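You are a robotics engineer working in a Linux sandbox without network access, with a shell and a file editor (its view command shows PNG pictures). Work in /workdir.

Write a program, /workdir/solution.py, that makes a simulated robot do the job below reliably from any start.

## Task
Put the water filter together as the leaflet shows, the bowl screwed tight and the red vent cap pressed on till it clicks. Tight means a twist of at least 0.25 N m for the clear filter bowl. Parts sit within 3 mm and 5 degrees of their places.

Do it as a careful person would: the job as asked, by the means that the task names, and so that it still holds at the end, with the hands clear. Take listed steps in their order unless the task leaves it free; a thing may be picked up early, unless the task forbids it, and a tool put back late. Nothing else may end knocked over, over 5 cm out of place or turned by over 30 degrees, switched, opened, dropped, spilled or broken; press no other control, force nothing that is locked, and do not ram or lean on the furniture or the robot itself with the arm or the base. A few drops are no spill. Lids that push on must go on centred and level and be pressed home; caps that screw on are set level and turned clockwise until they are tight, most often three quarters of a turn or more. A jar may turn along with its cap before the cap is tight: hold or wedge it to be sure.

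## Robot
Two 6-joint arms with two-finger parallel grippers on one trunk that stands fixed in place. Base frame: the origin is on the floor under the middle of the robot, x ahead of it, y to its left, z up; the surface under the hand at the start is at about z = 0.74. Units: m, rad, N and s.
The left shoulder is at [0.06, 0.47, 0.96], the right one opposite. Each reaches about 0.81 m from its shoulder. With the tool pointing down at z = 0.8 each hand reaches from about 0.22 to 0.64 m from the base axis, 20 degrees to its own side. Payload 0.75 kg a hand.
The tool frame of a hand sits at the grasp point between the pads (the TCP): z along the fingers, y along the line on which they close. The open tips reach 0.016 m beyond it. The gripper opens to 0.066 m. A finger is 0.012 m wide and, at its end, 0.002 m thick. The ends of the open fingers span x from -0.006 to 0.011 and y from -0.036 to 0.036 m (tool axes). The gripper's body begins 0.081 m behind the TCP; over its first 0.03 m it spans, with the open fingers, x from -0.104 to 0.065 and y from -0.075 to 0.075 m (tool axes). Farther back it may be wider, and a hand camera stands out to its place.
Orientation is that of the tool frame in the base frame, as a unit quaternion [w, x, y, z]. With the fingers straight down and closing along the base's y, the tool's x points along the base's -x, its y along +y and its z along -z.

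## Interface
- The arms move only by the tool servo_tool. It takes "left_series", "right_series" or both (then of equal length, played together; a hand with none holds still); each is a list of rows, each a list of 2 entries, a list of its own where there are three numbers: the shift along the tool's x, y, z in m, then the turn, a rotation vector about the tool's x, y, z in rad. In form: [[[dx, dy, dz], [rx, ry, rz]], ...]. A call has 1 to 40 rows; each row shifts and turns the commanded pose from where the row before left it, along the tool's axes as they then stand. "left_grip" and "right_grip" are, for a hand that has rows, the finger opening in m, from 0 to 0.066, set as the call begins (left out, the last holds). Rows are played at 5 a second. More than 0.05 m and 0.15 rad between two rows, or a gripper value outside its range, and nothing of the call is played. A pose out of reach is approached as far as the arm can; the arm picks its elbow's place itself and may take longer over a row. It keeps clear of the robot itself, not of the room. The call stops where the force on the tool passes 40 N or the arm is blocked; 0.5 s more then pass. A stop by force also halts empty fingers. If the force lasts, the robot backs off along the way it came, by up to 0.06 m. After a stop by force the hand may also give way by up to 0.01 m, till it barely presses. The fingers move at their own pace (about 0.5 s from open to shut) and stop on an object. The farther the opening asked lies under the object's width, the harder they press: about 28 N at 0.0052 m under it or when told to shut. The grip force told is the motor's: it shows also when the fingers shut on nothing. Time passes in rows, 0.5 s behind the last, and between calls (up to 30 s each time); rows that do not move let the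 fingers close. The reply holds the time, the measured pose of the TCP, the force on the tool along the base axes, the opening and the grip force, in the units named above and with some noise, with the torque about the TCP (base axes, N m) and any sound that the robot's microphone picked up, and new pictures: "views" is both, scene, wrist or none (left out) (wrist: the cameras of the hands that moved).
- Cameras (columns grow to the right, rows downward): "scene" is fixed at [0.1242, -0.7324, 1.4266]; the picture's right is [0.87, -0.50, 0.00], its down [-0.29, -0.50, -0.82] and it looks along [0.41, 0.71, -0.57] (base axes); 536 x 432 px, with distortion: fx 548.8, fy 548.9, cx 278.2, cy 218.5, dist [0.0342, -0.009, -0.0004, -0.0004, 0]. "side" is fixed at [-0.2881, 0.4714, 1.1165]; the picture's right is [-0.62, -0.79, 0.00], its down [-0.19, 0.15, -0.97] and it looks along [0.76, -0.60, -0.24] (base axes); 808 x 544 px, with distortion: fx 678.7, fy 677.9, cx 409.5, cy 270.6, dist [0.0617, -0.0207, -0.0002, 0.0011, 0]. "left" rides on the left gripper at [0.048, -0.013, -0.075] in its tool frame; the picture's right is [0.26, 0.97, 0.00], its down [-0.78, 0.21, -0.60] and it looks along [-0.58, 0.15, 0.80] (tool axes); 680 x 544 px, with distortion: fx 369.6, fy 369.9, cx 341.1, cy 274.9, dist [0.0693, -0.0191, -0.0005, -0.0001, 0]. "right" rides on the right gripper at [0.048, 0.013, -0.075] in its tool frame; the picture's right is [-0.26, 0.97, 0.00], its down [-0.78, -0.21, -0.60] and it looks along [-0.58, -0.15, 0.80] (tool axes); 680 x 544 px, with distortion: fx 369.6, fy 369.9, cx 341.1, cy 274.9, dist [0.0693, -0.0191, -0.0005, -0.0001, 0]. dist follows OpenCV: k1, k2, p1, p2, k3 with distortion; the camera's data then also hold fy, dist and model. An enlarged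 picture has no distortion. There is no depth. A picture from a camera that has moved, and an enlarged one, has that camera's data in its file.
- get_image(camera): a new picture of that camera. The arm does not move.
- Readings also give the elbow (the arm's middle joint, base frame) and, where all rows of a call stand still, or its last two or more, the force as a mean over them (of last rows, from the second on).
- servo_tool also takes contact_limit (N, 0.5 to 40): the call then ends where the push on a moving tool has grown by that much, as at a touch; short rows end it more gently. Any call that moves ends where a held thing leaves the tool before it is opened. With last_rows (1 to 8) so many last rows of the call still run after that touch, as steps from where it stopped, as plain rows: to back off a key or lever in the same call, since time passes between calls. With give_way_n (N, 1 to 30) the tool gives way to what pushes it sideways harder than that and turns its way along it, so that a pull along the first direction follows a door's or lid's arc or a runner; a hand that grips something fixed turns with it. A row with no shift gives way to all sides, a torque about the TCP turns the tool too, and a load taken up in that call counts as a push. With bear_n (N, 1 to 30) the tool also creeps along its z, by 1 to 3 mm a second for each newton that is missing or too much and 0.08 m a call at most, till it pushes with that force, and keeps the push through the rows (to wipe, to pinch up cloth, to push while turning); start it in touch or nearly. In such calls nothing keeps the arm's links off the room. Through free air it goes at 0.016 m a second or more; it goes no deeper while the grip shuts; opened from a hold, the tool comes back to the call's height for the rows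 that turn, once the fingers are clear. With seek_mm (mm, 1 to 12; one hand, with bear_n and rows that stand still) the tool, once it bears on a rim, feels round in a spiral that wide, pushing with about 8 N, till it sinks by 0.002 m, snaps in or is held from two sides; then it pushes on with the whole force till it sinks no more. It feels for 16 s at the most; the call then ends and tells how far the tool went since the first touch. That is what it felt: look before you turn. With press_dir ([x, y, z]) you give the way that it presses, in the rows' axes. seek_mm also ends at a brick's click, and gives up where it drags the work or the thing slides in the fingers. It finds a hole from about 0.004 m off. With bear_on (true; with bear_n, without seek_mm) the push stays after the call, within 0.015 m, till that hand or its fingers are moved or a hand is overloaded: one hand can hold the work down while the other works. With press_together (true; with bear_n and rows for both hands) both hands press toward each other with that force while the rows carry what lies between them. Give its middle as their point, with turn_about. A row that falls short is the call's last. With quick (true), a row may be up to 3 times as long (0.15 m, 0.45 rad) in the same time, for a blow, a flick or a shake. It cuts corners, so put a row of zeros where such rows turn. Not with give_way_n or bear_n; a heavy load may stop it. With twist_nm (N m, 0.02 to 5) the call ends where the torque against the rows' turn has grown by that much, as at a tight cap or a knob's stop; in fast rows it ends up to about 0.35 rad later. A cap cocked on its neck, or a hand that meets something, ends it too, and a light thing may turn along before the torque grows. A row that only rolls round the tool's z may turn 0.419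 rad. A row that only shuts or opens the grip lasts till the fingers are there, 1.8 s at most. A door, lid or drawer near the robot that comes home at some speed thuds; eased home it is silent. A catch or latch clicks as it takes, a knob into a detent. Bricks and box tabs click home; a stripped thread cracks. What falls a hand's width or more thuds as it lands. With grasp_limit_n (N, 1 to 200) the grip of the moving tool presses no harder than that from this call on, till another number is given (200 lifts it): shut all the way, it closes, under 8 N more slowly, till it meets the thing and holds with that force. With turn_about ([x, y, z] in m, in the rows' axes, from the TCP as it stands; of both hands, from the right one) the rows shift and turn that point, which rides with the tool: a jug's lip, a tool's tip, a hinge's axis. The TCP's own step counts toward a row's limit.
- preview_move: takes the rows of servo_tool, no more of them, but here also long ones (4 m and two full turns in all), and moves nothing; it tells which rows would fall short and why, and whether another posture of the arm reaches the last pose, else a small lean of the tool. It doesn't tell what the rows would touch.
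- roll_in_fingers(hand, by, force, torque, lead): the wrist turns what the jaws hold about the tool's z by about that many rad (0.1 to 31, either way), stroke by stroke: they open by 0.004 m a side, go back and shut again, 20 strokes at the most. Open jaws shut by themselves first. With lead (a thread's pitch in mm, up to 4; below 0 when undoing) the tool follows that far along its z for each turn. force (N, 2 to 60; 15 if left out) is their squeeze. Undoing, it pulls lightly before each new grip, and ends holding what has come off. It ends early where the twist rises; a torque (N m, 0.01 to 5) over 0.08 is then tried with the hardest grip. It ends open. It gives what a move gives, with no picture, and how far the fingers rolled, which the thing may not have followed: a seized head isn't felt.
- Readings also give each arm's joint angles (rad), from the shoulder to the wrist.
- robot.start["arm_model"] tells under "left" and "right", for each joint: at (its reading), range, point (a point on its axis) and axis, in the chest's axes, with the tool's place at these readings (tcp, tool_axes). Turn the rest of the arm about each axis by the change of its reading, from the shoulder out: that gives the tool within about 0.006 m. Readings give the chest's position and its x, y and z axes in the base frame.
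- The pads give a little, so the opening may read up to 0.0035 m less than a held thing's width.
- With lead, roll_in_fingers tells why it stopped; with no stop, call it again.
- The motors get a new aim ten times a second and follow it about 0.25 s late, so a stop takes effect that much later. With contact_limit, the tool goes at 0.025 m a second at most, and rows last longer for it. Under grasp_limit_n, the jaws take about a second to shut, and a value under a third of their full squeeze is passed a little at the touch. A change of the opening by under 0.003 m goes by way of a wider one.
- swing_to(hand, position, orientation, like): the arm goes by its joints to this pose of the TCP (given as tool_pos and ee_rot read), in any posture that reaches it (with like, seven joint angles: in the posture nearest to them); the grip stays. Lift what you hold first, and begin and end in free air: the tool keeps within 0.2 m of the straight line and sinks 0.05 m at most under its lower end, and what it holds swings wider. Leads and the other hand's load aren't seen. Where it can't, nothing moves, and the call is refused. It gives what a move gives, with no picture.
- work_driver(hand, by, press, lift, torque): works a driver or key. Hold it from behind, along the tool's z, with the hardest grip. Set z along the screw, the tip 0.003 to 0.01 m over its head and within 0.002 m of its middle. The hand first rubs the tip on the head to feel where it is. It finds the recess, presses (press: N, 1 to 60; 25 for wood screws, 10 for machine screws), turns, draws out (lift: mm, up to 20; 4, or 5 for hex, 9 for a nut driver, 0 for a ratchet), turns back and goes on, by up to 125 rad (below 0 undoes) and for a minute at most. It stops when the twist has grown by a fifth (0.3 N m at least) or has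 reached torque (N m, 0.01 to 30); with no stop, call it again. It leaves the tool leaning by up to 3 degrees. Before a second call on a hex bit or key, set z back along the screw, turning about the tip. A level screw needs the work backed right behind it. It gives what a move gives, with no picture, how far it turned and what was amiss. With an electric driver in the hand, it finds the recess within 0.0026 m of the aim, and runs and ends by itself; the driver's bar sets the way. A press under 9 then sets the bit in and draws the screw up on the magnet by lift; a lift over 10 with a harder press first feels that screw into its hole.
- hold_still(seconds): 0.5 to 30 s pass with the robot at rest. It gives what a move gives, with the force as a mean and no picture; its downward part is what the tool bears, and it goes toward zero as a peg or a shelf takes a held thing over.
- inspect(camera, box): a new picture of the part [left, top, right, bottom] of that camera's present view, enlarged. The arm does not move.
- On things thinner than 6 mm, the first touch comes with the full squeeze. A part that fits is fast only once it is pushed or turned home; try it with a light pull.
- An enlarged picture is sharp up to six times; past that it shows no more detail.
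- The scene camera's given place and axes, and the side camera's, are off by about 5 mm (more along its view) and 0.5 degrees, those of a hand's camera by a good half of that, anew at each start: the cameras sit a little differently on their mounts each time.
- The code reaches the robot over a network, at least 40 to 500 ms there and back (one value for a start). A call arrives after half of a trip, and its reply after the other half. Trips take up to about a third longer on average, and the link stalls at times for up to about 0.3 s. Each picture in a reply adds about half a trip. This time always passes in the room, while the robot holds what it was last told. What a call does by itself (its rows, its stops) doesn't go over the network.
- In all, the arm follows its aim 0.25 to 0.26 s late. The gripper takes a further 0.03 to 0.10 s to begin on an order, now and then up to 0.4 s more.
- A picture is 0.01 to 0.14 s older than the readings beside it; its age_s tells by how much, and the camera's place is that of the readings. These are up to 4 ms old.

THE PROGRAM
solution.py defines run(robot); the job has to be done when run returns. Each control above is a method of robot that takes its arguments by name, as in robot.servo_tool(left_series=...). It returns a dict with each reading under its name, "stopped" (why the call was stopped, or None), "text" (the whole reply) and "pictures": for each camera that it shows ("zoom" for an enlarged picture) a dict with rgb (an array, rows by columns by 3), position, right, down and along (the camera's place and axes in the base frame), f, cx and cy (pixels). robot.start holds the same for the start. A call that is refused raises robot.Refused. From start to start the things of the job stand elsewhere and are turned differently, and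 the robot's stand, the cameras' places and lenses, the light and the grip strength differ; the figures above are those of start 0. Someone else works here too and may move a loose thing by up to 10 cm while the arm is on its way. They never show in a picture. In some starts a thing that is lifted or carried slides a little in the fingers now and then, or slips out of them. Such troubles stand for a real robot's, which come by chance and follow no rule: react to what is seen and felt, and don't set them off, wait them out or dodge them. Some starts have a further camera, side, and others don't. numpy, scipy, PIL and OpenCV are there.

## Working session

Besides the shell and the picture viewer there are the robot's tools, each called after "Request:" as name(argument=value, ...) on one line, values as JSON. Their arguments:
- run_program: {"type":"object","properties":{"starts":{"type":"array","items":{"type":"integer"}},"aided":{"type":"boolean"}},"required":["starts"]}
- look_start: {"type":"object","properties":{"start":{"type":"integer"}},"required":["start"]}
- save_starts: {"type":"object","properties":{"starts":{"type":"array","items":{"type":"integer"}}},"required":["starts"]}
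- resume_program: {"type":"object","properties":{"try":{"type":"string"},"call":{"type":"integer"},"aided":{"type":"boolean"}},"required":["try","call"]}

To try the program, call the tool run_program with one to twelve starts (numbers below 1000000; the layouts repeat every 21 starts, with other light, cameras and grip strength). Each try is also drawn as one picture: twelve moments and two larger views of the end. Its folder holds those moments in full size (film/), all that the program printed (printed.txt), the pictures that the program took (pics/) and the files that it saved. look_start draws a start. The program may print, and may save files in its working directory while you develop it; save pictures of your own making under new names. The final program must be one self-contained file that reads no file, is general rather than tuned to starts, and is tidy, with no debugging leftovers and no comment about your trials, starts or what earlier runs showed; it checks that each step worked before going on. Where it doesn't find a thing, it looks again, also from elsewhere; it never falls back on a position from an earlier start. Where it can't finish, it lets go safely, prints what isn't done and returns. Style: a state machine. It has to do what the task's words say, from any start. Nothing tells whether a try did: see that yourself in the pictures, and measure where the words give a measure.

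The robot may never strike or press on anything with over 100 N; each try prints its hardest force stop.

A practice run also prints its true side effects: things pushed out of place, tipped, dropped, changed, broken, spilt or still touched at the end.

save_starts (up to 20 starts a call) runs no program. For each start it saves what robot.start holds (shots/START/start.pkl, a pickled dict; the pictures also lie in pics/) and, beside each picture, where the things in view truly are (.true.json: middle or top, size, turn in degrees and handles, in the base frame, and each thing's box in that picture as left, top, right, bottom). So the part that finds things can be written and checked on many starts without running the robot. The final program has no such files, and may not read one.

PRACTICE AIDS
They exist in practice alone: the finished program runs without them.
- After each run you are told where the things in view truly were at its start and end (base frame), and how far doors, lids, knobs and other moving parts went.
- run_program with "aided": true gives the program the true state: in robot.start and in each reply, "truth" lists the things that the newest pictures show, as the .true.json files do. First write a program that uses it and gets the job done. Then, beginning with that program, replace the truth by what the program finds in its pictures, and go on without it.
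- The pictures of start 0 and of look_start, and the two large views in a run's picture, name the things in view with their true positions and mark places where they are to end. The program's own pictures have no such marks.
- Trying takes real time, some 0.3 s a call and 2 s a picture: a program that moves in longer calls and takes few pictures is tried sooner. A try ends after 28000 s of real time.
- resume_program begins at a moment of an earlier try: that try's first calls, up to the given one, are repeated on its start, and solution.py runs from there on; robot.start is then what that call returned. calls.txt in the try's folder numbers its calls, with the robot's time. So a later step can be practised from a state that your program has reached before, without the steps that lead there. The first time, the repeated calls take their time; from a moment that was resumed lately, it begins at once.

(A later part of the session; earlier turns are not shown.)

```bash
cd /workdir && cat src/7_job.py
```

```text
# ---------------------------------------------------------------- the job

# Where else a hand's camera looks for a missing thing: x, y to its own side, z, azimuth and lean.
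LOOKOUTS = [(0.28, 0.20, 1.02, 0, -15), (0.44, 0.30, 0.99, -65, 10), (0.30, 0.34, 1.0, 20, 0), (0.40, 0.14, 1.02, -10, 5)]
MOVED_ON_TABLE = np.array([0.0, 0.0, 0.0, 0.008, 0.008, 0.0])
SLID_IN_HAND = np.array([0.12, 0.12, 1e-4, 0.003, 0.003, 0.005])
LEFT_ON_HEAD = np.array([0.03, 0.03, 1e-4, 0.001, 0.001, 0.003])
TIGHT_TWIST, AIMED_TWIST = 0.25, 0.38
MOST_SETBACKS = 14


class Job:
    """The state machine. Each state is a method that does one step, checks it and returns the next state."""

    def __init__(self, robot):
        self.cell = Cell(robot)
        self.scene = self.cell.scene
        self.to_do = list(PARTS)
        self.plan = NO_PLAN
        self.taken = None
        self.turned = self.twist = 0.0

    def run(self):
        state, setbacks = self.begin, 0
        while state:
            try:
                state = state()
            except (Trouble, self.cell.robot.Refused) as trouble:
                print("Setback: %s." % trouble)
                setbacks += 1
                state = self.recover if setbacks < MOST_SETBACKS else self.give_up

    # -------- what the states share

    @property
    def arm(self):
        return self.cell.arms[self.plan.hand]

    @property
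    def tool(self):
        return self.scene.pose_of(self.plan.hand)

    @property
    def title(self):
        return SHAPES[self.plan.name].title

    def holds_part(self):
        width = HOLDS[self.plan.name].width
        return abs(self.arm.opening - width) < min(0.5 * width, 0.005)

    def is_loaded(self):
        name, hand = self.plan.name, self.plan.hand
        return name in self.scene.anchors and self.scene.parent(name) == hand and self.holds_part()

    def snapped(self):
        """Whether the cap was heard to snap on, and has not been heard to pop off since."""
        heard = " ".join(self.cell.sounds)
        return max(heard.rfind("snap"), heard.rfind("click")) > heard.rfind("pop")

    def above_head(self, height):
        return apply(self.scene.pose_of("head"), height * UP)

    def on_head(self, name):
        """The pose of a part in the head's frame."""
        return inverse(self.scene.pose_of("head")) @ self.scene.pose_of(name)

    def stands_at(self, name, height):
        frame = self.on_head(name)
        return norm(frame[:3, 3] - height * UP) < 2.5 * MM and tilt_of(frame) < 4 * DEG

    def carrying(self, foot, azimuth=None):
        """The tool's pose that stands the held part upright with its foot at a point."""
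        local = self.scene.local(self.plan.name)
        rotation = leaning(self.plan.place_azimuth if azimuth is None else azimuth, self.plan.lean)
        rotation = turn_between(rotation @ local[:3, 2], self.scene.pose_of("head")[:3, 2]) @ rotation
        return pose(rotation, foot - rotation @ local[:3, 3])

    def over_head(self, height, back=0.0):
        return self.carrying(self.above_head(height) - back * heading(self.plan.place_azimuth))

    def hover(self, height, tolerance):
        self.cell.settle(self.plan.hand, self.over_head(height), tolerance, self.scene.local(self.plan.name)[:3, 3])

    def find_bearings(self, view):
        """Refine where a view's camera is from the assembly in it."""
        fitted = [name for name in PARTS if name not in self.to_do]
        for name in ["head"] + (["bowl"] if "bowl" in fitted else fitted[1:]):
            self.scene.observe(view, name, surprise=4.0)
        return view

    def own_view(self):
        return self.find_bearings(self.cell.look(self.plan.hand))

    def close_views(self, cameras, name):
        """Enlarged views of the assembly and a part, from those of the cameras that have both in sight."""
        points = np.vstack([apply(self.scene.pose_of(thing), skin(thing)) for thing in ("head", name)])
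        views = [self.cell.close_up(camera, points) for camera in cameras]
        return [self.find_bearings(view) for view in views if view]

    def side_views(self):
        return self.close_views([other_hand(self.plan.hand)], self.plan.name)

    def see_load(self, from_side=False):
        """Check that the part is still held, and see how it sits in the fingers. Returns whether it was seen."""
        name, hand = self.plan.name, self.plan.hand
        views = [self.own_view()]
        if not self.holds_part():
            raise Trouble("the %s has slipped out of the fingers" % self.title)
        self.scene.loosen(name, 0.25 * IN_HAND)
        seen = self.scene.track(views[0], name, SLID_IN_HAND)
        if from_side or not seen:
            views += self.side_views()
            seen = any([self.scene.track(view, name, SLID_IN_HAND) for view in views[1:]]) or seen
        pad = MM * np.array(HOLDS[name].pad) * [1, self.plan.side, 1]
        frames = [about(pad, about_y(pivot * DEG)) @ self.taken @ pose(None, -slide * SHAPES[name].height * UP)
                  for pivot in (0, -18, 18, -36, 36) for slide in (0.0, 0.15, 0.3, 0.45)]
        return seen or self.scene.recognise(views, name, frames, SLID_IN_HAND, hand)

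    def look_at_load(self, from_side=False):
        """Make sure that the part still sits well enough in the fingers to be fitted."""
        if not self.see_load(from_side):
            raise Trouble("the %s is not seen where it was taken" % self.title)
        slip = inverse(self.taken) @ self.scene.local(self.plan.name)
        held = HOLDS[self.plan.name].height * MM * UP
        if tilt_of(slip) > 14 * DEG or norm(apply(slip, held) - held) > 0.009:
            raise Trouble("the %s has slid in the fingers" % self.title)

    def let_go(self, frame, sigma, parent=None):
        """Open the fingers, note where the part was left, and draw the hand back."""
        name = self.plan.name
        self.arm.follow([self.arm.joints], **{self.plan.hand + "_grip": HOLDS[name].opening})
        self.arm.grip(HOLDS[name].opening)
        self.scene.put(name, frame, sigma, parent)
        self.cell.move_freely(self.plan.hand, backed(self.tool, 0.08 if name == "bowl" else 0.06))

    def take_in(self, views):
        """Bring the head and the loose parts up to date with some views. Returns what is missing."""
        for name in ["head"] + self.to_do:
            known = name in self.scene.anchors
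            if known and (any([self.scene.observe(view, name) for view in views]) or name == "head"):
                continue
            last_seen = self.scene.pose_of(name) if known else None
            if find_upright(self.scene, views, name):
                for view in views:
                    self.scene.observe(view, name)
            elif known:
                self.scene.put(name, last_seen, ON_TABLE)
        return [name for name in ["head"] + self.to_do if name not in self.scene.anchors]

    # -------- finding and choosing

    def begin(self):
        for hand in HANDS:
            self.cell.park(hand)
        views = self.cell.first_views + [self.cell.look(hand) for hand in HANDS]
        find_leaflet(self.scene, views)
        return self.search if self.take_in(views) else self.choose

    def survey(self):
        self.plan = NO_PLAN
        return self.search if self.take_in(self.cell.look_all()) else self.choose

    def search(self):
        """Look from other places until nothing is missing."""
        for (x, y, z, azimuth, lean), hand in product(LOOKOUTS, HANDS):
            arm = self.cell.arms[hand]
            goal = pose(leaning(arm.side * azimuth * DEG, lean * DEG), [x, arm.side * y, z])
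            self.cell.park(other_hand(hand))
            if strain(arm, goal) < np.inf and Room(self.scene, hand, WIDE_OPEN).clearance(goal) > 0.02:
                self.cell.travel(hand, goal, WIDE_OPEN)
                if not self.take_in([self.cell.look(hand), self.cell.look("scene")]):
                    break
        for name in ("head", self.to_do[0]):
            if name not in self.scene.anchors:
                raise Trouble("the %s is not to be seen" % SHAPES[name].title)
        return self.choose

    def choose(self):
        name = self.to_do[0]
        if name == "ring" and round_a_pipe(self.scene):
            return self.examine_ring
        self.plan = plan_next(self.scene, self.to_do)
        if self.plan is NO_PLAN:
            self.scene.forget(name)
            raise Trouble("no hand can get at the %s" % SHAPES[name].title)
        return self.approach

    def examine_ring(self):
        """Look closely at a ring that seems chained to a pipe. Only force would get it off."""
        if not any([self.scene.observe(view, "ring") for view in self.close_views(self.cell.casts, "ring")]):
            self.scene.forget("ring")
            raise Trouble("the ring is not where it seemed to be")
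        if not round_a_pipe(self.scene):
            return self.choose
        print("The seal ring lies round a pipe that is fixed at both ends, and cannot be taken off it.")
        return self.give_up

    # -------- taking and carrying

    def approach(self):
        """Bring the open fingers round the part, looking at it on the way."""
        name, hand = self.plan.name, self.plan.hand
        planned = self.scene.pose_of(name)[:3, 3]

        def grasp():
            return holding(name, self.scene.pose_of(name)[:3, 3], self.plan.pick_azimuth, self.plan.lean, self.plan.side)

        def look():
            if not self.scene.track(self.own_view(), name, MOVED_ON_TABLE):
                self.scene.forget(name)
                raise Trouble("the %s is not where it was" % self.title)
            if norm(self.scene.pose_of(name)[:3, 3] - planned) > 0.015:
                raise Trouble("the %s stands elsewhere than was planned for" % self.title)

        self.cell.park(other_hand(hand))
        self.cell.travel(hand, standing_off(name, grasp(), self.plan.steep), HOLDS[name].opening)
        self.scene.loosen(name, 0.15 * MOVED_ON_TABLE)
        look()
        self.cell.settle(hand, backed(grasp(), 0.085 if name == "bowl" else 0.03, self.plan.steep), 2 * MM)
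        look()
        self.cell.settle(hand, grasp(), 1.3 * MM)
        return self.lift

    def lift(self):
        name, hand = self.plan.name, self.plan.hand
        self.arm.grip(0.0)
        self.cell.sounds.clear()
        if not self.holds_part():
            raise Trouble("the fingers did not close on the %s" % self.title)
        self.taken = inverse(self.tool) @ self.scene.pose_of(name)
        self.scene.put(name, self.taken, IN_HAND * [1, 1, 1, 2, 2, 2] if name == "ring" else IN_HAND, hand)
        self.cell.move_freely(hand, shifted(self.tool, 0.03 * UP))
        self.look_at_load()
        return self.carry if self.plan.spot is None else self.set_down

    def set_down(self):
        """Stand the held part on its spot on the table."""
        name, hand, spot = self.plan.name, self.plan.hand, self.plan.spot
        if norm(self.scene.pose_of(name)[:3, 3] - spot) > 0.035:
            self.cell.travel(hand, self.carrying(spot + 0.03 * UP))
            self.see_load()
        if self.scene.pose_of(name)[2, 3] > TABLE_Z + 0.01:
            self.cell.settle(hand, self.carrying(spot + 0.008 * UP), 2 * MM)
        self.cell.move(hand, shifted(self.carrying(spot - 0.002 * UP), self.arm.bias), step=0.003)
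        self.let_go(pose(None, [*self.scene.pose_of(name)[:2, 3], TABLE_Z]), 0.3 * ON_TABLE)
        if not self.scene.track(self.cell.look(hand), name, MOVED_ON_TABLE):
            self.scene.forget(name)
        return self.survey

    def carry(self):
        """Bring the held part over the assembly, and line it up by what the hands' cameras see of both."""
        top = ENTRIES[self.plan.name]
        self.cell.travel(self.plan.hand, self.over_head(top + 0.014, 0.07))
        self.look_at_load()
        self.hover(top + 0.012, 2 * MM)
        self.look_at_load(from_side=True)
        return {"ring": self.fit_ring, "bowl": self.fit_bowl, "cap": self.fit_cap}.get(self.plan.name, self.fit_cartridge)

    # -------- fitting

    def enter(self, top, depth, needed):
        """Lower the held part over something that ends at a height.

        Each landing on the rim rules out a patch of places for the opening; the next try aims at the likeliest one left.
        """
        name, hand = self.plan.name, self.plan.hand
        axes = about_z(self.plan.place_azimuth)[:, :2]
        offsets = MM * np.stack(np.meshgrid(*[np.arange(-4, 4.1, 0.25)] * 2), -1)
        belief = (1 + ((offsets / [1.2 * MM, 0.8 * MM]) ** 2).sum(-1) / 4) ** -3
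        self.hover(top + 0.006, 0.9 * MM)
        for _ in range(14):
            aim = offsets.reshape(-1, 2)[cv2.GaussianBlur(belief, (0, 0), 3).argmax()]
            shift = self.arm.bias + axes @ aim
            self.cell.move(hand, shifted(self.over_head(top + 0.01), shift), shifted(self.over_head(top - depth), shift), step=0.003)
            self.look_at_load(from_side=True)
            landed = axes.T @ (self.scene.pose_of(name)[:3, 3] - self.above_head(top))
            if self.on_head(name)[2, 3] < top - needed and norm(landed) < (1.2 * MM if name == "ring" else 4 * MM):
                return
            belief *= 1 - 0.85 * np.exp(-(np.linalg.norm(offsets - landed, axis=-1) / MM) ** 4)
            self.arm.bias = np.clip(self.arm.bias + 0.4 * axes @ (aim - landed), -5 * MM, 5 * MM)
        raise Trouble("the %s does not go on" % self.title)

    def leave_on_head(self, height):
        self.let_go(pose(None, height * UP), LEFT_ON_HEAD, "head")

    def seen_at(self, height):
        """Whether the hands' cameras show the part level on the head at a height. If so, it is noted there."""
        name = self.plan.name
        views = [self.own_view()] + self.side_views()
        if not any([self.scene.observe(view, name) for view in views]) or not self.stands_at(name, height):
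            return False
        self.scene.put(name, pose(None, height * UP), ON_HEAD, "head")
        return True

    def fit_ring(self):
        """The finger inside the ring cannot follow it down the neck, so the ring slides the rest of the way."""
        self.hover(NECK_TOP + 0.01, 1.5 * MM)
        self.look_at_load(from_side=True)
        self.enter(NECK_TOP, 0.002, 0.0)
        self.leave_on_head(SEATS["ring"])
        return self.check

    def fit_cartridge(self):
        seat = SEATS[self.plan.name]
        self.enter(TUBE_TOP, 0.009, 0.0035)
        self.cell.move(self.plan.hand, shifted(self.over_head(seat - 0.002), self.arm.bias), step=0.006)
        self.leave_on_head(seat)
        return self.check

    def fit_bowl(self):
        self.hover(TUBE_TOP - 0.002, 1.2 * MM)
        self.hover(NECK_TOP + 0.012, 1.5 * MM)
        self.look_at_load(from_side=True)
        self.enter(NECK_TOP, 0.009, 0.004)
        self.turned = self.twist = 0.0
        self.leave_on_head(THREAD_START)
        if not self.seen_at(THREAD_START):
            raise Trouble("the bowl does not sit level on the neck")
        return self.screw

    def round_bowl(self, azimuth):
        """The tool's pose with the fingers round the bowl, as deep as that has been screwed."""
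        height = max(THREAD_START - THREAD_PITCH * self.turned / (2 * np.pi), SEATS["bowl"])
        return turning(self.above_head(height), azimuth, self.plan.lean)

    def reach_round_bowl(self, plan):
        """Bring the open fingers round the bowl on its neck. Strokes go from the pick to the place azimuth."""
        if plan is NO_PLAN:
            raise Trouble("no hand can turn the bowl")
        self.plan = plan
        goal = self.round_bowl((plan.pick_azimuth + plan.place_azimuth) / 2)
        if self.cell.miss(plan.hand, goal) > 0.03:
            self.cell.park(other_hand(plan.hand))
            self.cell.travel(plan.hand, backed(goal, 0.075), WIDE_OPEN)
            self.scene.observe(self.own_view(), "bowl", surprise=4.0)
        self.cell.settle(plan.hand, self.round_bowl((plan.pick_azimuth + plan.place_azimuth) / 2), 2 * MM)

    def grip_bowl(self):
        """Swing the open fingers back to where a stroke begins, and shut them. Returns the tool's pose."""
        first = self.plan.pick_azimuth
        azimuth = first - wrap(first - np.arctan2(*self.tool[1::-1, 2]))
        swing = np.linspace(azimuth, first, int(abs(first - azimuth) / (6 * DEG)) + 2)
        if not self.arm.synced:
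            self.arm.sync()
        self.cell.sweep(self.plan.hand, [self.round_bowl(azimuth) for azimuth in swing])
        self.arm.grip(0.0)
        if not self.holds_part():
            raise Trouble("the fingers did not close on the bowl")
        return self.tool

    def turn_bowl(self, start, angles, sink=0.0, **options):
        """Turn the gripping hand clockwise from a pose, through some angles. Returns by how much it fell short."""
        before = self.tool
        goals = [shifted(about(self.above_head(0.0), about_z(-angle)) @ start, -sink * ramp(angle, 0, 25 * DEG) * UP) for angle in angles]
        self.cell.sweep(self.plan.hand, goals, **options)
        self.turned -= turn_vector(self.tool[:3, :3] @ before[:3, :3].T)[2]
        return turn_vector(self.tool[:3, :3] @ goals[-1][:3, :3].T)[2]

    def release_bowl(self):
        self.arm.push(0.0, **{self.plan.hand + "_grip": WIDE_OPEN})

    def screw(self):
        """Turn the bowl stroke by stroke, until it resists or is near the end of its thread."""
        self.reach_round_bowl(plan_strokes(self.scene, 1.0, np.pi))
        short = 0.0
        while short < 2 * DEG and self.turned < THREAD_LENGTH - 20 * DEG:
            angle = min(self.plan.pick_azimuth - self.plan.place_azimuth, THREAD_LENGTH - 12 * DEG - self.turned)
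            angles = np.linspace(0, angle, round(angle / (4 * DEG)) + 1)[1:]
            short = self.turn_bowl(self.grip_bowl(), angles, sink=0.003, twist_nm=AIMED_TWIST)
            self.release_bowl()
        return self.tighten

    def tighten(self):
        """Turn on in small steps. The soft joints act as a spring: how far the hand falls short measures the twist."""
        self.reach_round_bowl(plan_strokes(self.scene, 12.0, 45 * DEG))
        for _ in range(8):
            start, twists = self.grip_bowl(), [0.0]
            for angle in np.arange(4 * DEG, self.plan.pick_azimuth - self.plan.place_azimuth, 4 * DEG):
                short = self.turn_bowl(start, [angle - 2 * DEG, angle])
                if not self.arm.synced:
                    break
                twists.append(short / self.arm.give())
                self.twist = max(self.twist, np.mean(twists[-2:]))
                if self.twist > AIMED_TWIST:
                    break
            self.release_bowl()
            if self.twist > AIMED_TWIST:
                break
            if max(twists) < 0.5 * TIGHT_TWIST and self.turned < THREAD_LENGTH - 20 * DEG:
                return self.screw
        if self.twist < TIGHT_TWIST:
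            raise Trouble("the bowl turns without getting tight")
        self.leave_on_head(SEATS["bowl"])
        return self.check

    def press_cap(self):
        """Press harder and harder, until the cap clicks."""
        for force in (5, 8, 12, 16, 21):
            if not self.snapped():
                self.arm.push(force)

    def fit_cap(self):
        self.enter(ENTRIES["cap"], 0.007, 0.003)
        if not self.snapped():
            self.cell.move(self.plan.hand, shifted(self.over_head(SEATS["cap"] - 0.002), self.arm.bias), step=0.003)
        self.press_cap()
        self.arm.push(1.0, **{self.plan.hand + "_grip": HOLDS["cap"].opening})
        self.leave_on_head(SEATS["cap"])
        return self.check

    def check(self):
        """See that the part just left on the head is at home."""
        if not self.seen_at(SEATS[self.plan.name]):
            raise Trouble("the %s is not seen in its place" % self.title)
        return self.tick_off

    def tick_off(self):
        if self.plan.name == "cap" and not self.snapped():
            raise Trouble("the cap has not clicked on")
        self.to_do.remove(self.plan.name)
        print("Fitted: %s." % self.title)
        self.plan = NO_PLAN
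        return self.survey if self.to_do else self.finish

    # -------- setbacks and the end

    def recover(self):
        """Choose a way on, by where the part of the failed step is."""
        name, hand = self.plan.name, self.plan.hand
        if hand is None:
            return self.survey
        known = name in self.scene.anchors
        parent = self.scene.parent(name) if known else None
        if parent:
            self.scene.mishaps.append((hand, self.above_head(0.0), self.plan.place_azimuth))
        elif known:
            self.scene.mishaps.append((hand, self.scene.pose_of(name)[:3, 3], self.plan.pick_azimuth))
        if self.is_loaded():
            return self.put_back
        if parent == hand:
            self.scene.forget(name)
        self.withdraw()
        return self.review if parent and name == self.to_do[0] else self.survey

    def withdraw(self):
        """Open the fingers, and take the hand up and away."""
        hand = self.plan.hand
        self.arm.push(0.0, **{hand + "_grip": max(HOLDS[self.plan.name].opening, min(self.arm.opening, WIDE_OPEN))})
        self.cell.move(hand, backed(self.tool, 0.03, steep=True))
        self.cell.park(hand)

    def put_back(self):
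        """Take the held part clear of the assembly and choose a spot to put it down, so as to take it afresh."""
        name, hand = self.plan.name, self.plan.hand
        x, y, z = self.on_head(name)[:3, 3]
        if np.hypot(x, y) < 0.03:
            self.cell.move_freely(hand, shifted(self.tool, max(ENTRIES[name] + 0.015 - z, 0.005) * UP), step=0.006)
        foot = self.scene.pose_of(name)[:3, 3]
        if foot[2] < TABLE_Z + 0.035:
            options = [(0.0, self.plan.pick_azimuth, np.append(foot[:2], TABLE_Z))]
        else:
            room = Room(self.scene, hand, HOLDS[name].opening, other_arm=False)
            options = [(*best_azimuth(room, lambda azimuth: [self.carrying(spot + rise * UP, azimuth) for rise in (0, 0.03)], spot), spot)
                       for spot in free_spots(self.scene, name)]
        cost, azimuth, spot = min([(np.inf, None, None)] + options, key=lambda option: option[0])
        if cost == np.inf:
            raise Trouble("there is no place to put the %s down" % self.title)
        self.plan = replace(self.plan, place_azimuth=azimuth, spot=spot)
        return self.set_down

    def review(self):
        """See whether the part that was let go or lost is on the head, and whether it is at home there."""
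        name = self.plan.name
        self.scene.put(name, pose(None, ENTRIES[name] * UP), LEFT_ON_HEAD, "head")
        self.cell.park(other_hand(self.plan.hand))
        views = self.close_views(self.cell.casts, name)
        highest = NECK_TOP if name in ("ring", "bowl") else ENTRIES[name]
        frames = [pose(None, height * UP) for height in np.arange(SEATS[name], highest + 0.004, 0.005)]
        if not self.scene.recognise(views, name, frames, LEFT_ON_HEAD * [2, 2, 1, 2, 2, 1], "head"):
            self.scene.forget(name)
            return self.survey
        if self.stands_at(name, SEATS[name]) and {"bowl": self.twist >= TIGHT_TWIST, "cap": self.snapped()}.get(name, True):
            self.scene.put(name, pose(None, SEATS[name] * UP), ON_HEAD, "head")
            return self.tick_off
        if name != "bowl":
            return self.press_home
        self.turned = max(THREAD_START - self.on_head(name)[2, 3] - 1.5 * MM, 0.0) / THREAD_PITCH * 2 * np.pi
        self.twist = 0.0
        return self.screw

    def press_home(self):
        """Push a part that has stuck on its way down with both fingertips."""
        name = self.plan.name
        plan = plan_press(self.scene, name)
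        if plan is NO_PLAN:
            raise Trouble("no hand can press the %s down" % self.title)
        self.plan = plan
        frame = self.on_head(name)
        clear = max(frame[2, 3] + SHAPES[name].radius * np.sin(tilt_of(frame)), NECK_TOP - SHAPES[name].height) + 0.008

        def over(height):
            return pressing(name, self.above_head(height), plan.place_azimuth, plan.lean)

        self.cell.park(other_hand(plan.hand))
        self.cell.travel(plan.hand, over(clear + 0.012), PRESS_OPENINGS[name])
        self.own_view()
        self.cell.settle(plan.hand, over(clear), 0.8 * MM, FINGERTIP)
        self.cell.move(plan.hand, shifted(over(SEATS[name] - 0.002), self.arm.bias), step=0.003)
        if name == "cap":
            self.press_cap()
        self.scene.put(name, pose(None, SEATS[name] * UP), LEFT_ON_HEAD, "head")
        self.cell.move_freely(plan.hand, over(clear), step=0.006)
        self.cell.move_freely(plan.hand, backed(self.tool, 0.05))
        return self.check

    def finish(self):
        for hand in HANDS:
            self.cell.park(hand)
        print("The filter is put together.")

    def give_up(self):
        """Put down what is held, take the hands away and tell what is left."""
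        with suppress(Trouble, self.cell.robot.Refused):
            if self.is_loaded():
                self.put_back()
                self.set_down()
        with suppress(Trouble, self.cell.robot.Refused):
            if self.plan.hand:
                self.withdraw()
        print("Not done: %s." % (", ".join(SHAPES[name].title for name in self.to_do) or "taking the hands away"))


def run(robot):
    Job(robot).run()
```

```bash
cd /workdir && cat src/1_base.py src/4_arm.py
```

```text
"""Assemble the water filter: seal ring, yellow and green cartridge, bowl, vent cap.

Outlines of the parts are fitted to the pictures. Every fit refines one joint estimate of where
the parts are and of how far the arms and cameras lie from their readings. A state machine picks
each part with a leaning hand, aligns it over the filter head, fits it and checks the result.
"""
import copy
from contextlib import suppress
from dataclasses import dataclass, replace
from functools import lru_cache
from itertools import combinations, product

import cv2
import numpy as np
from scipy.ndimage import maximum_filter1d
from scipy.spatial import ConvexHull
from scipy.spatial.transform import Rotation

MM = 0.001
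DEG = np.pi / 180
UP = np.array([0.0, 0.0, 1.0])
TABLE_Z = 0.74
WIDE_OPEN = 0.066
HANDS = ("left", "right")


def other_hand(hand):
    return "right" if hand == "left" else "left"


# ---------------------------------------------------------------- geometry

def norm(vector):
    return float(np.linalg.norm(vector))


def unit(vector):
    return np.asarray(vector, float) / max(norm(vector), 1e-12)


def wrap(angle):
    return (angle + np.pi) % (2 * np.pi) - np.pi


def ramp(value, low, high):
    return np.clip((value - low) / (high - low), 0.0, 1.0)


def heading(azimuth):
    return np.array([np.cos(azimuth), np.sin(azimuth), 0.0])


def turn(vector):
    return cv2.Rodrigues(np.asarray(vector, float))[0]


def turn_vector(matrix):
    return Rotation.from_matrix(matrix).as_rotvec()


def turn_between(first, second):
    """The shortest rotation that takes one unit vector to another."""
    axis = np.cross(first, second)
    return turn(unit(axis) * np.arctan2(norm(axis), first @ second))


def pose(rotation=None, position=(0.0, 0.0, 0.0)):
    result = np.eye(4)
    if rotation is not None:
        result[:3, :3] = rotation
    result[:3, 3] = position
    return result


def nudge(vector):
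    """The pose given by a rotation vector followed by a shift."""
    return pose(turn(vector[:3]), vector[3:6])


def about(point, rotation):
    return pose(rotation, point - rotation @ point)


def shifted(frame, shift):
    return pose(frame[:3, :3], frame[:3, 3] + shift)


def inverse(frame):
    return pose(frame[:3, :3].T, -frame[:3, :3].T @ frame[:3, 3])


def apply(frame, points):
    return points @ frame[:3, :3].T + frame[:3, 3]


def tilt_of(frame):
    return float(np.arccos(np.clip(frame[2, 2], -1.0, 1.0)))


def lathe(profile, count=60):
    """Points of a round body, from (radius, height) pairs in mm."""
    angle = np.linspace(0, 2 * np.pi, count, endpoint=False)
    return MM * np.concatenate([np.column_stack([r * np.cos(angle), r * np.sin(angle), np.full(count, z)])
                                for r, z in profile])


def block(size, middle, radius=0.0):
    """Points of a box with rounded edges, from sizes in mm."""
    ball = np.zeros((1, 3))
    if radius:
        ball = radius * lathe([(np.cos(e), np.sin(e)) for e in np.linspace(-1.5, 1.5, 7)], 12)
    signs = np.array([[x, y, z] for x in (-1, 1) for y in (-1, 1) for z in (-1, 1)])
    corners = MM * (signs * (np.array(size) / 2 - radius) + middle)
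    return (corners[:, None] + ball).reshape(-1, 3)


# ---------------------------------------------------------------- shapes

class Piece:
    """A convex piece of a thing. Its colour lies inside its outline, or outside if it is a hole."""

    def __init__(self, points, colour=None, hole=False, solid=True):
        self.points, self.colour, self.hole = points, colour, hole
        self.planes = None
        if solid and not hole:
            self.planes = np.unique(ConvexHull(points).equations.round(7), axis=0)

    def hides(self, eye, points):
        """Whether the piece lies between the eye and each point, all in its own frame."""
        start = self.planes[:, :3] @ eye + self.planes[:, 3] + 0.4 * MM
        rate = (points - eye) @ self.planes[:, :3].T
        crossing = -start / np.where(np.abs(rate) < 1e-12, 1e-12, rate)
        enters = np.where(rate < 0, crossing, 0.0).max(1)
        leaves = np.where(rate >= 0, crossing, 1.0).min(1)
        return enters < np.minimum(leaves, 1.0)


@dataclass
class Shape:
    """A thing that stands on its origin, with z up its axis."""
    title: str
    colour: str
    radius: float
    height: float
    pieces: list


def cartridge(title, colour, height):
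    profile = [(20.75, 0), (22, 1.25), (22, height - 1.25), (20.75, height)]
    return Shape(title, colour, 22 * MM, height * MM, [Piece(lathe(profile), colour)])


def finger(side, opening, whole):
    """The tip of a finger in the tool frame, or all of it."""
    sections = [(16.5, -1.6, 8.4, 0.0, 1.7), (-12.0, -11.3, 14.8, 2.5, 11.8)]
    if whole:
        sections += [(-47.0, -26.0, 26.0, 2.5, 27.0), (-70.0, -24.0, 24.0, 2.5, 29.0)]
    return MM * np.array([[x, side * (opening / MM / 2 + y), z] for z, x0, x1, y0, y1 in sections
                          for x in (x0, x1) for y in (y0, y1)])


BLOCK_TOP = 29.4 * MM
NECK_TOP = 52.6 * MM
TUBE_TOP = 136.7 * MM
PIPE_FOOT = 86 * MM
LEAFLET_WIDTH, LEAFLET_LEAN = 0.42, 0.152

SHAPES = {
    "head": Shape("filter head", "blue", 62 * MM, TUBE_TOP, [
        Piece(block((74.4, 99.3, 29.4), (0, 0, 14.7), 3.6), "blue"),
        Piece(lathe([(24.8, 29.4), (25.25, 40), (25.25, 50.4), (23.5, 52.6)]), "blue"),
        Piece(lathe([(5.03, 52.6), (5.03, 135.1), (3.4, 136.7)], 36), "white"),
        Piece(block((122, 24, 4), (0, 0, 2))),
        Piece(block((14, 186, 16), (0, 0, 13)))]),
    "ring": Shape("black seal ring", "black", 29.5 * MM, 8 * MM, [
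        Piece(lathe([(29.2, 0), (29.46, 0.3), (29.46, 7.6), (29.2, 7.9)]), "black", solid=False),
        Piece(lathe([(25.76, 0.4)]), "black", hole=True),
        Piece(lathe([(25.76, 7.5)]), "black", hole=True)]),
    "yellow": cartridge("yellow softener cartridge", "yellow", 48),
    "green": cartridge("green carbon cartridge", "green", 32),
    "bowl": Shape("clear filter bowl", "blue", 29.3 * MM, 118.5 * MM, [
        Piece(lathe([(29.7, 0), (30.05, 1), (30.05, 14), (29.7, 15.1)]), "blue"),
        Piece(lathe([(29.2, 15.1)]), "blue", hole=True),
        Piece(lathe([(29.2, 15.1), (29.2, 105.8), (26.6, 108.4)]), "glass"),
        Piece(lathe([(4.2, 108.4), (4.2, 117.8), (3.5, 118.5)], 36), "steel")]),
    "cap": Shape("red vent cap", "red", 9.2 * MM, 17 * MM, [
        Piece(lathe([(8.7, 0), (9.2, 2.5), (9.2, 12.5), (8.7, 14.5), (7.4, 16.9)], 48), "red")]),
    "leaflet": Shape("leaflet", "white", 0.21, 0.265, [
        Piece(MM * np.array([[x, y, z] for y in (-210, 210) for x, z in ((0, 0), (4, 0), (152, 265), (156, 265))]))]),
}
PARTS = ("ring", "yellow", "green", "bowl", "cap")

# On the head, the bowl's blue collar cannot be told from the blue neck: only glass and stud count there.
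BOWL_ON_HEAD = [Piece(lathe([(30, 0), (30, 25)]))] + SHAPES["bowl"].pieces[2:]


# ---------------------------------------------------------------- the arms

def about_y(angle):
    c, s = np.cos(angle), np.sin(angle)
    return np.array([[c, 0, s], [0, 1, 0], [-s, 0, c]])


def about_z(angle):
    c, s = np.cos(angle), np.sin(angle)
    return np.array([[c, -s, 0], [s, c, 0], [0, 0, 1]])


def leaning(azimuth, lean):
    """The tool's orientation with level jaws, leaning from straight down toward an azimuth."""
    return about_z(azimuth) @ about_y(np.pi - lean)


def heard_in(reply):
    return [line for line in reply.get("text", "").splitlines() if line.startswith("heard")]


class Arm:
    """Kinematics and motion of one arm, in the terms of its own readings.

    The joints are waist, shoulder, elbow, forearm roll, wrist pitch and tool roll.
    """

    REAL_JOINTS = [0, 1, 3, 4, 5, 6]
    LEVERS = np.array([0.6, 0.6, 0.45, 0.12, 0.2, 0.08])
    LAG = np.array([[-0.003, 0.0027, -0.016, -0.002, -0.005, -0.003], [0.0025, 0.0035, -0.002, 0.004, 0.002, 0.002]])
    SHOULDER_LAG_PER_REACH = np.array([-0.08, -0.02])
    STIFFNESS = np.array([43.0, 265.0, 227.0, 10.4, 37.0, 10.4])

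    def __init__(self, robot, hand, sounds):
        self.robot, self.hand, self.sounds = robot, hand, sounds
        model = robot.start["arm_model"][hand]
        self.side = 1 if hand == "left" else -1
        self.signs = np.array([-self.side, 1, 1, -self.side, 1, -self.side])
        points = np.array(model["point"]) + robot.start["chest position"]
        self.shoulder = points[1]
        upper = points[3] - points[1]
        self.lengths = norm(upper), norm(points[5] - points[3]), norm(np.subtract(model["tcp"], model["point"][5]))
        self.crook = np.arccos(unit(upper)[2]) * np.sign(upper[:2] @ (points[5] - points[1])[:2]) - model["at"][1]
        self.limits = np.sort(np.array(model["range"])[self.REAL_JOINTS] * self.signs[:, None], axis=1)
        self.read(robot.start)
        self.command, self.synced = self.tool, False
        self.bias = np.zeros(3)
        self.camera_poses = []

    def read(self, reply):
        w, x, y, z = reply[self.hand + "_ee_rot"]
        self.tool = pose(Rotation.from_quat([x, y, z, w]).as_matrix(), reply[self.hand + "_tool_pos"])
        self.opening = reply[self.hand + "_opening"]
        self.sounds += heard_in(reply)
        self.joints = self.refine(np.array(reply[self.hand + "_joint angles"])[self.REAL_JOINTS] * self.signs, self.tool)

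    def note_camera(self, view):
        """Average where the hand's camera is read to be in the tool frame."""
        self.camera_poses.append(inverse(self.tool) @ view.read_pose)
        mean = np.mean(self.camera_poses, axis=0)
        u, _, vt = np.linalg.svd(mean[:3, :3])
        self.camera = pose(u @ vt, mean[:3, 3])

    def chain(self, joints):
        """The tool's pose, and a point on each joint's axis with its direction."""
        waist = about_z(joints[0])
        elbow = self.shoulder + self.lengths[0] * (waist @ about_y(joints[1] + self.crook))[:, 2]
        forearm = waist @ about_y(joints[1] + joints[2]) @ about_z(joints[3])
        wrist = elbow + self.lengths[1] * forearm[:, 2]
        tool = forearm @ about_y(joints[4]) @ about_z(joints[5])
        points = np.array([self.shoulder, self.shoulder, elbow, wrist, wrist, wrist])
        axes = np.array([UP, waist[:, 1], waist[:, 1], forearm[:, 2], forearm[:, 1], tool[:, 2]])
        return pose(tool, wrist + self.lengths[2] * tool[:, 2]), points, axes

    def jacobian(self, joints):
        tool, points, axes = self.chain(joints)
        return tool, np.vstack([np.cross(axes, tool[:3, 3] - points).T, axes.T])

    def refine(self, joints, goal):
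        """Joint angles close to the given ones that put the tool at the goal."""
        weight = np.array([1, 1, 1, 0.2, 0.2, 0.2])
        for _ in range(4):
            tool, jacobian = self.jacobian(joints)
            error = weight * np.append(goal[:3, 3] - tool[:3, 3], turn_vector(goal[:3, :3] @ tool[:3, :3].T))
            jacobian = jacobian * weight[:, None]
            joints = joints + np.linalg.solve(jacobian.T @ jacobian + 2e-4 * np.eye(6), jacobian.T @ error)
        return joints

    def stretch(self, goal):
        """How far the wrist is from the shoulder, as a share of the arm's length."""
        return norm(goal[:3, 3] - self.lengths[2] * goal[:3, 2] - self.shoulder) / sum(self.lengths[:2])

    def solve(self, goal, near=None):
        """Joint angles for a tool pose; of the two wrist postures, the one nearer to the given angles."""
        upper, fore, hand = self.lengths
        reach = goal[:3, 3] - hand * goal[:3, 2] - self.shoulder
        distance = np.clip(norm(reach), 0.05, upper + fore - 1e-4)
        waist = np.arctan2(reach[1], reach[0])
        slant = np.arctan2(norm(reach[:2]), reach[2])
        first = slant - np.arccos((upper ** 2 + distance ** 2 - fore ** 2) / (2 * upper * distance))
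        second = slant + np.arccos(np.clip((fore ** 2 + distance ** 2 - upper ** 2) / (2 * fore * distance), -1, 1))
        wrist = (about_z(waist) @ about_y(second)).T @ goal[:3, :3]
        options = []
        for sign in (1, -1):
            roll = np.arctan2(sign * wrist[1, 2], sign * wrist[0, 2])
            pitch = sign * np.arccos(np.clip(wrist[2, 2], -1, 1))
            rest = (about_z(roll) @ about_y(pitch)).T @ wrist
            shoulder = first - self.crook
            options.append(np.array([waist, shoulder, second - shoulder, roll, pitch, np.arctan2(rest[1, 0], rest[0, 0])]))
        near = np.zeros(6) if near is None else near
        return min(options, key=lambda q: np.abs(q - near)[[3, 5]].sum() + 10 * (self.margin(q) < 0))

    def margin(self, joints):
        return float(min((joints - self.limits[:, 0]).min(), (self.limits[:, 1] - joints).min()))

    def path(self, first, last, step):
        """Joint angles along which the grasp point goes straight and the wrist turns evenly."""
        start, end = self.chain(first)[0], self.chain(last)[0]
        count = max(norm(end[:3, 3] - start[:3, 3]) / step, np.abs(last - first).max() / min(8 * step, 0.16),
                    norm(turn_vector(start[:3, :3].T @ end[:3, :3])) / min(6 * step, 0.11), 1)
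        path = []
        for share in np.linspace(0, 1, int(np.ceil(count)) + 1)[1:]:
            joints = first + share * (last - first)
            for _ in range(3):
                tool, jacobian = self.jacobian(joints)
                error = start[:3, 3] + share * (end[:3, 3] - start[:3, 3]) - tool[:3, 3]
                joints[:3] += np.linalg.solve(jacobian[:3, :3].T @ jacobian[:3, :3] + 1e-3 * np.eye(3), jacobian[:3, :3].T @ error)
            path.append(joints)
        return path

    def sync(self):
        """Make sure of the commanded pose, by swinging to where the tool already is."""
        joints = self.joints + self.lags(self.joints).mean(0)
        goal = self.chain(joints)[0]
        like = np.insert(joints * self.signs, 2, 0.0)
        try:
            self.read(self.robot.swing_to(hand=self.hand, position=goal[:3, 3].round(4).tolist(), like=like.tolist(),
                                          orientation=np.roll(Rotation.from_matrix(goal[:3, :3]).as_quat(), 1).tolist()))
        except self.robot.Refused:
            return
        self.command, self.synced = goal, True

    def play(self, commands, **options):
        """Send tool poses as rows, and keep track of the commanded pose."""
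        rows, poses = [], []
        current = self.command
        for target in commands:
            step = inverse(current) @ target
            count = int(max(norm(step[:3, 3]) / 0.045, norm(turn_vector(step[:3, :3])) / 0.14)) + 1
            for left in range(count, 0, -1):
                step = inverse(current) @ target
                shift, vector = (step[:3, 3] / left).round(4), (turn_vector(step[:3, :3]) / left).round(4)
                rows.append([shift.tolist(), vector.tolist()])
                current = current @ pose(turn(vector), shift)
                poses.append(current)
        for first in range(0, len(rows), 40):
            reply = self.robot.servo_tool(**{self.hand + "_series": rows[first:first + 40]}, **options)
            self.read(reply)
            self.command = poses[:first + 40][-1]
            if reply["stopped"] or "out of reach" in reply["text"]:
                self.command, self.synced = self.tool, False
                break
        return reply

    def lags(self, joints):
        """How far the aims must lie from the joints to keep them turning backward, and forward."""
        lags = self.LAG.copy()
        lags[:, 1] += self.SHOULDER_LAG_PER_REACH * norm((self.chain(joints)[1][3] - self.shoulder)[:2])
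        return lags

    def follow(self, path, **options):
        """Move along joint angles, leading each joint by what its friction holds it back, then relax."""
        before, aims = self.joints, []
        forward, started = np.zeros(6, bool), np.zeros(6, bool)
        for joints in path:
            moving = np.abs(joints - before) * self.LEVERS > 0.15 * MM
            forward = np.where(moving, joints > before, forward)
            started |= moving
            before = np.where(moving, joints, before)
            lags = self.lags(joints)
            aims.append(joints + np.where(started, np.where(forward, lags[1], lags[0]), lags.mean(0)))
        aims += [aims[-1], aims[-1], path[-1] + lags.mean(0)]
        return self.play([self.chain(aim)[0] for aim in aims], **options)

    def push(self, force, **options):
        """Press straight down, by aiming each joint beyond where it stands."""
        strained = -force * self.jacobian(self.joints)[1][2] / self.STIFFNESS
        lags = self.lags(self.joints)
        beyond = strained + (lags[1] - lags[0]) / 2 * np.clip(strained / 0.002, -1, 1)
        aims = [self.joints + lags.mean(0) + share * beyond for share in (0.5, 0.75, 1, 1, 1)]
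        return self.play([self.chain(aim)[0] for aim in aims], **options)

    def give(self):
        """How far the tool turns about the vertical for each N m of twist."""
        return float((self.jacobian(self.joints)[1][5] ** 2 / self.STIFFNESS).sum())

    def grip(self, opening):
        return self.play([self.command] * 2, **{self.hand + "_grip": opening})
```

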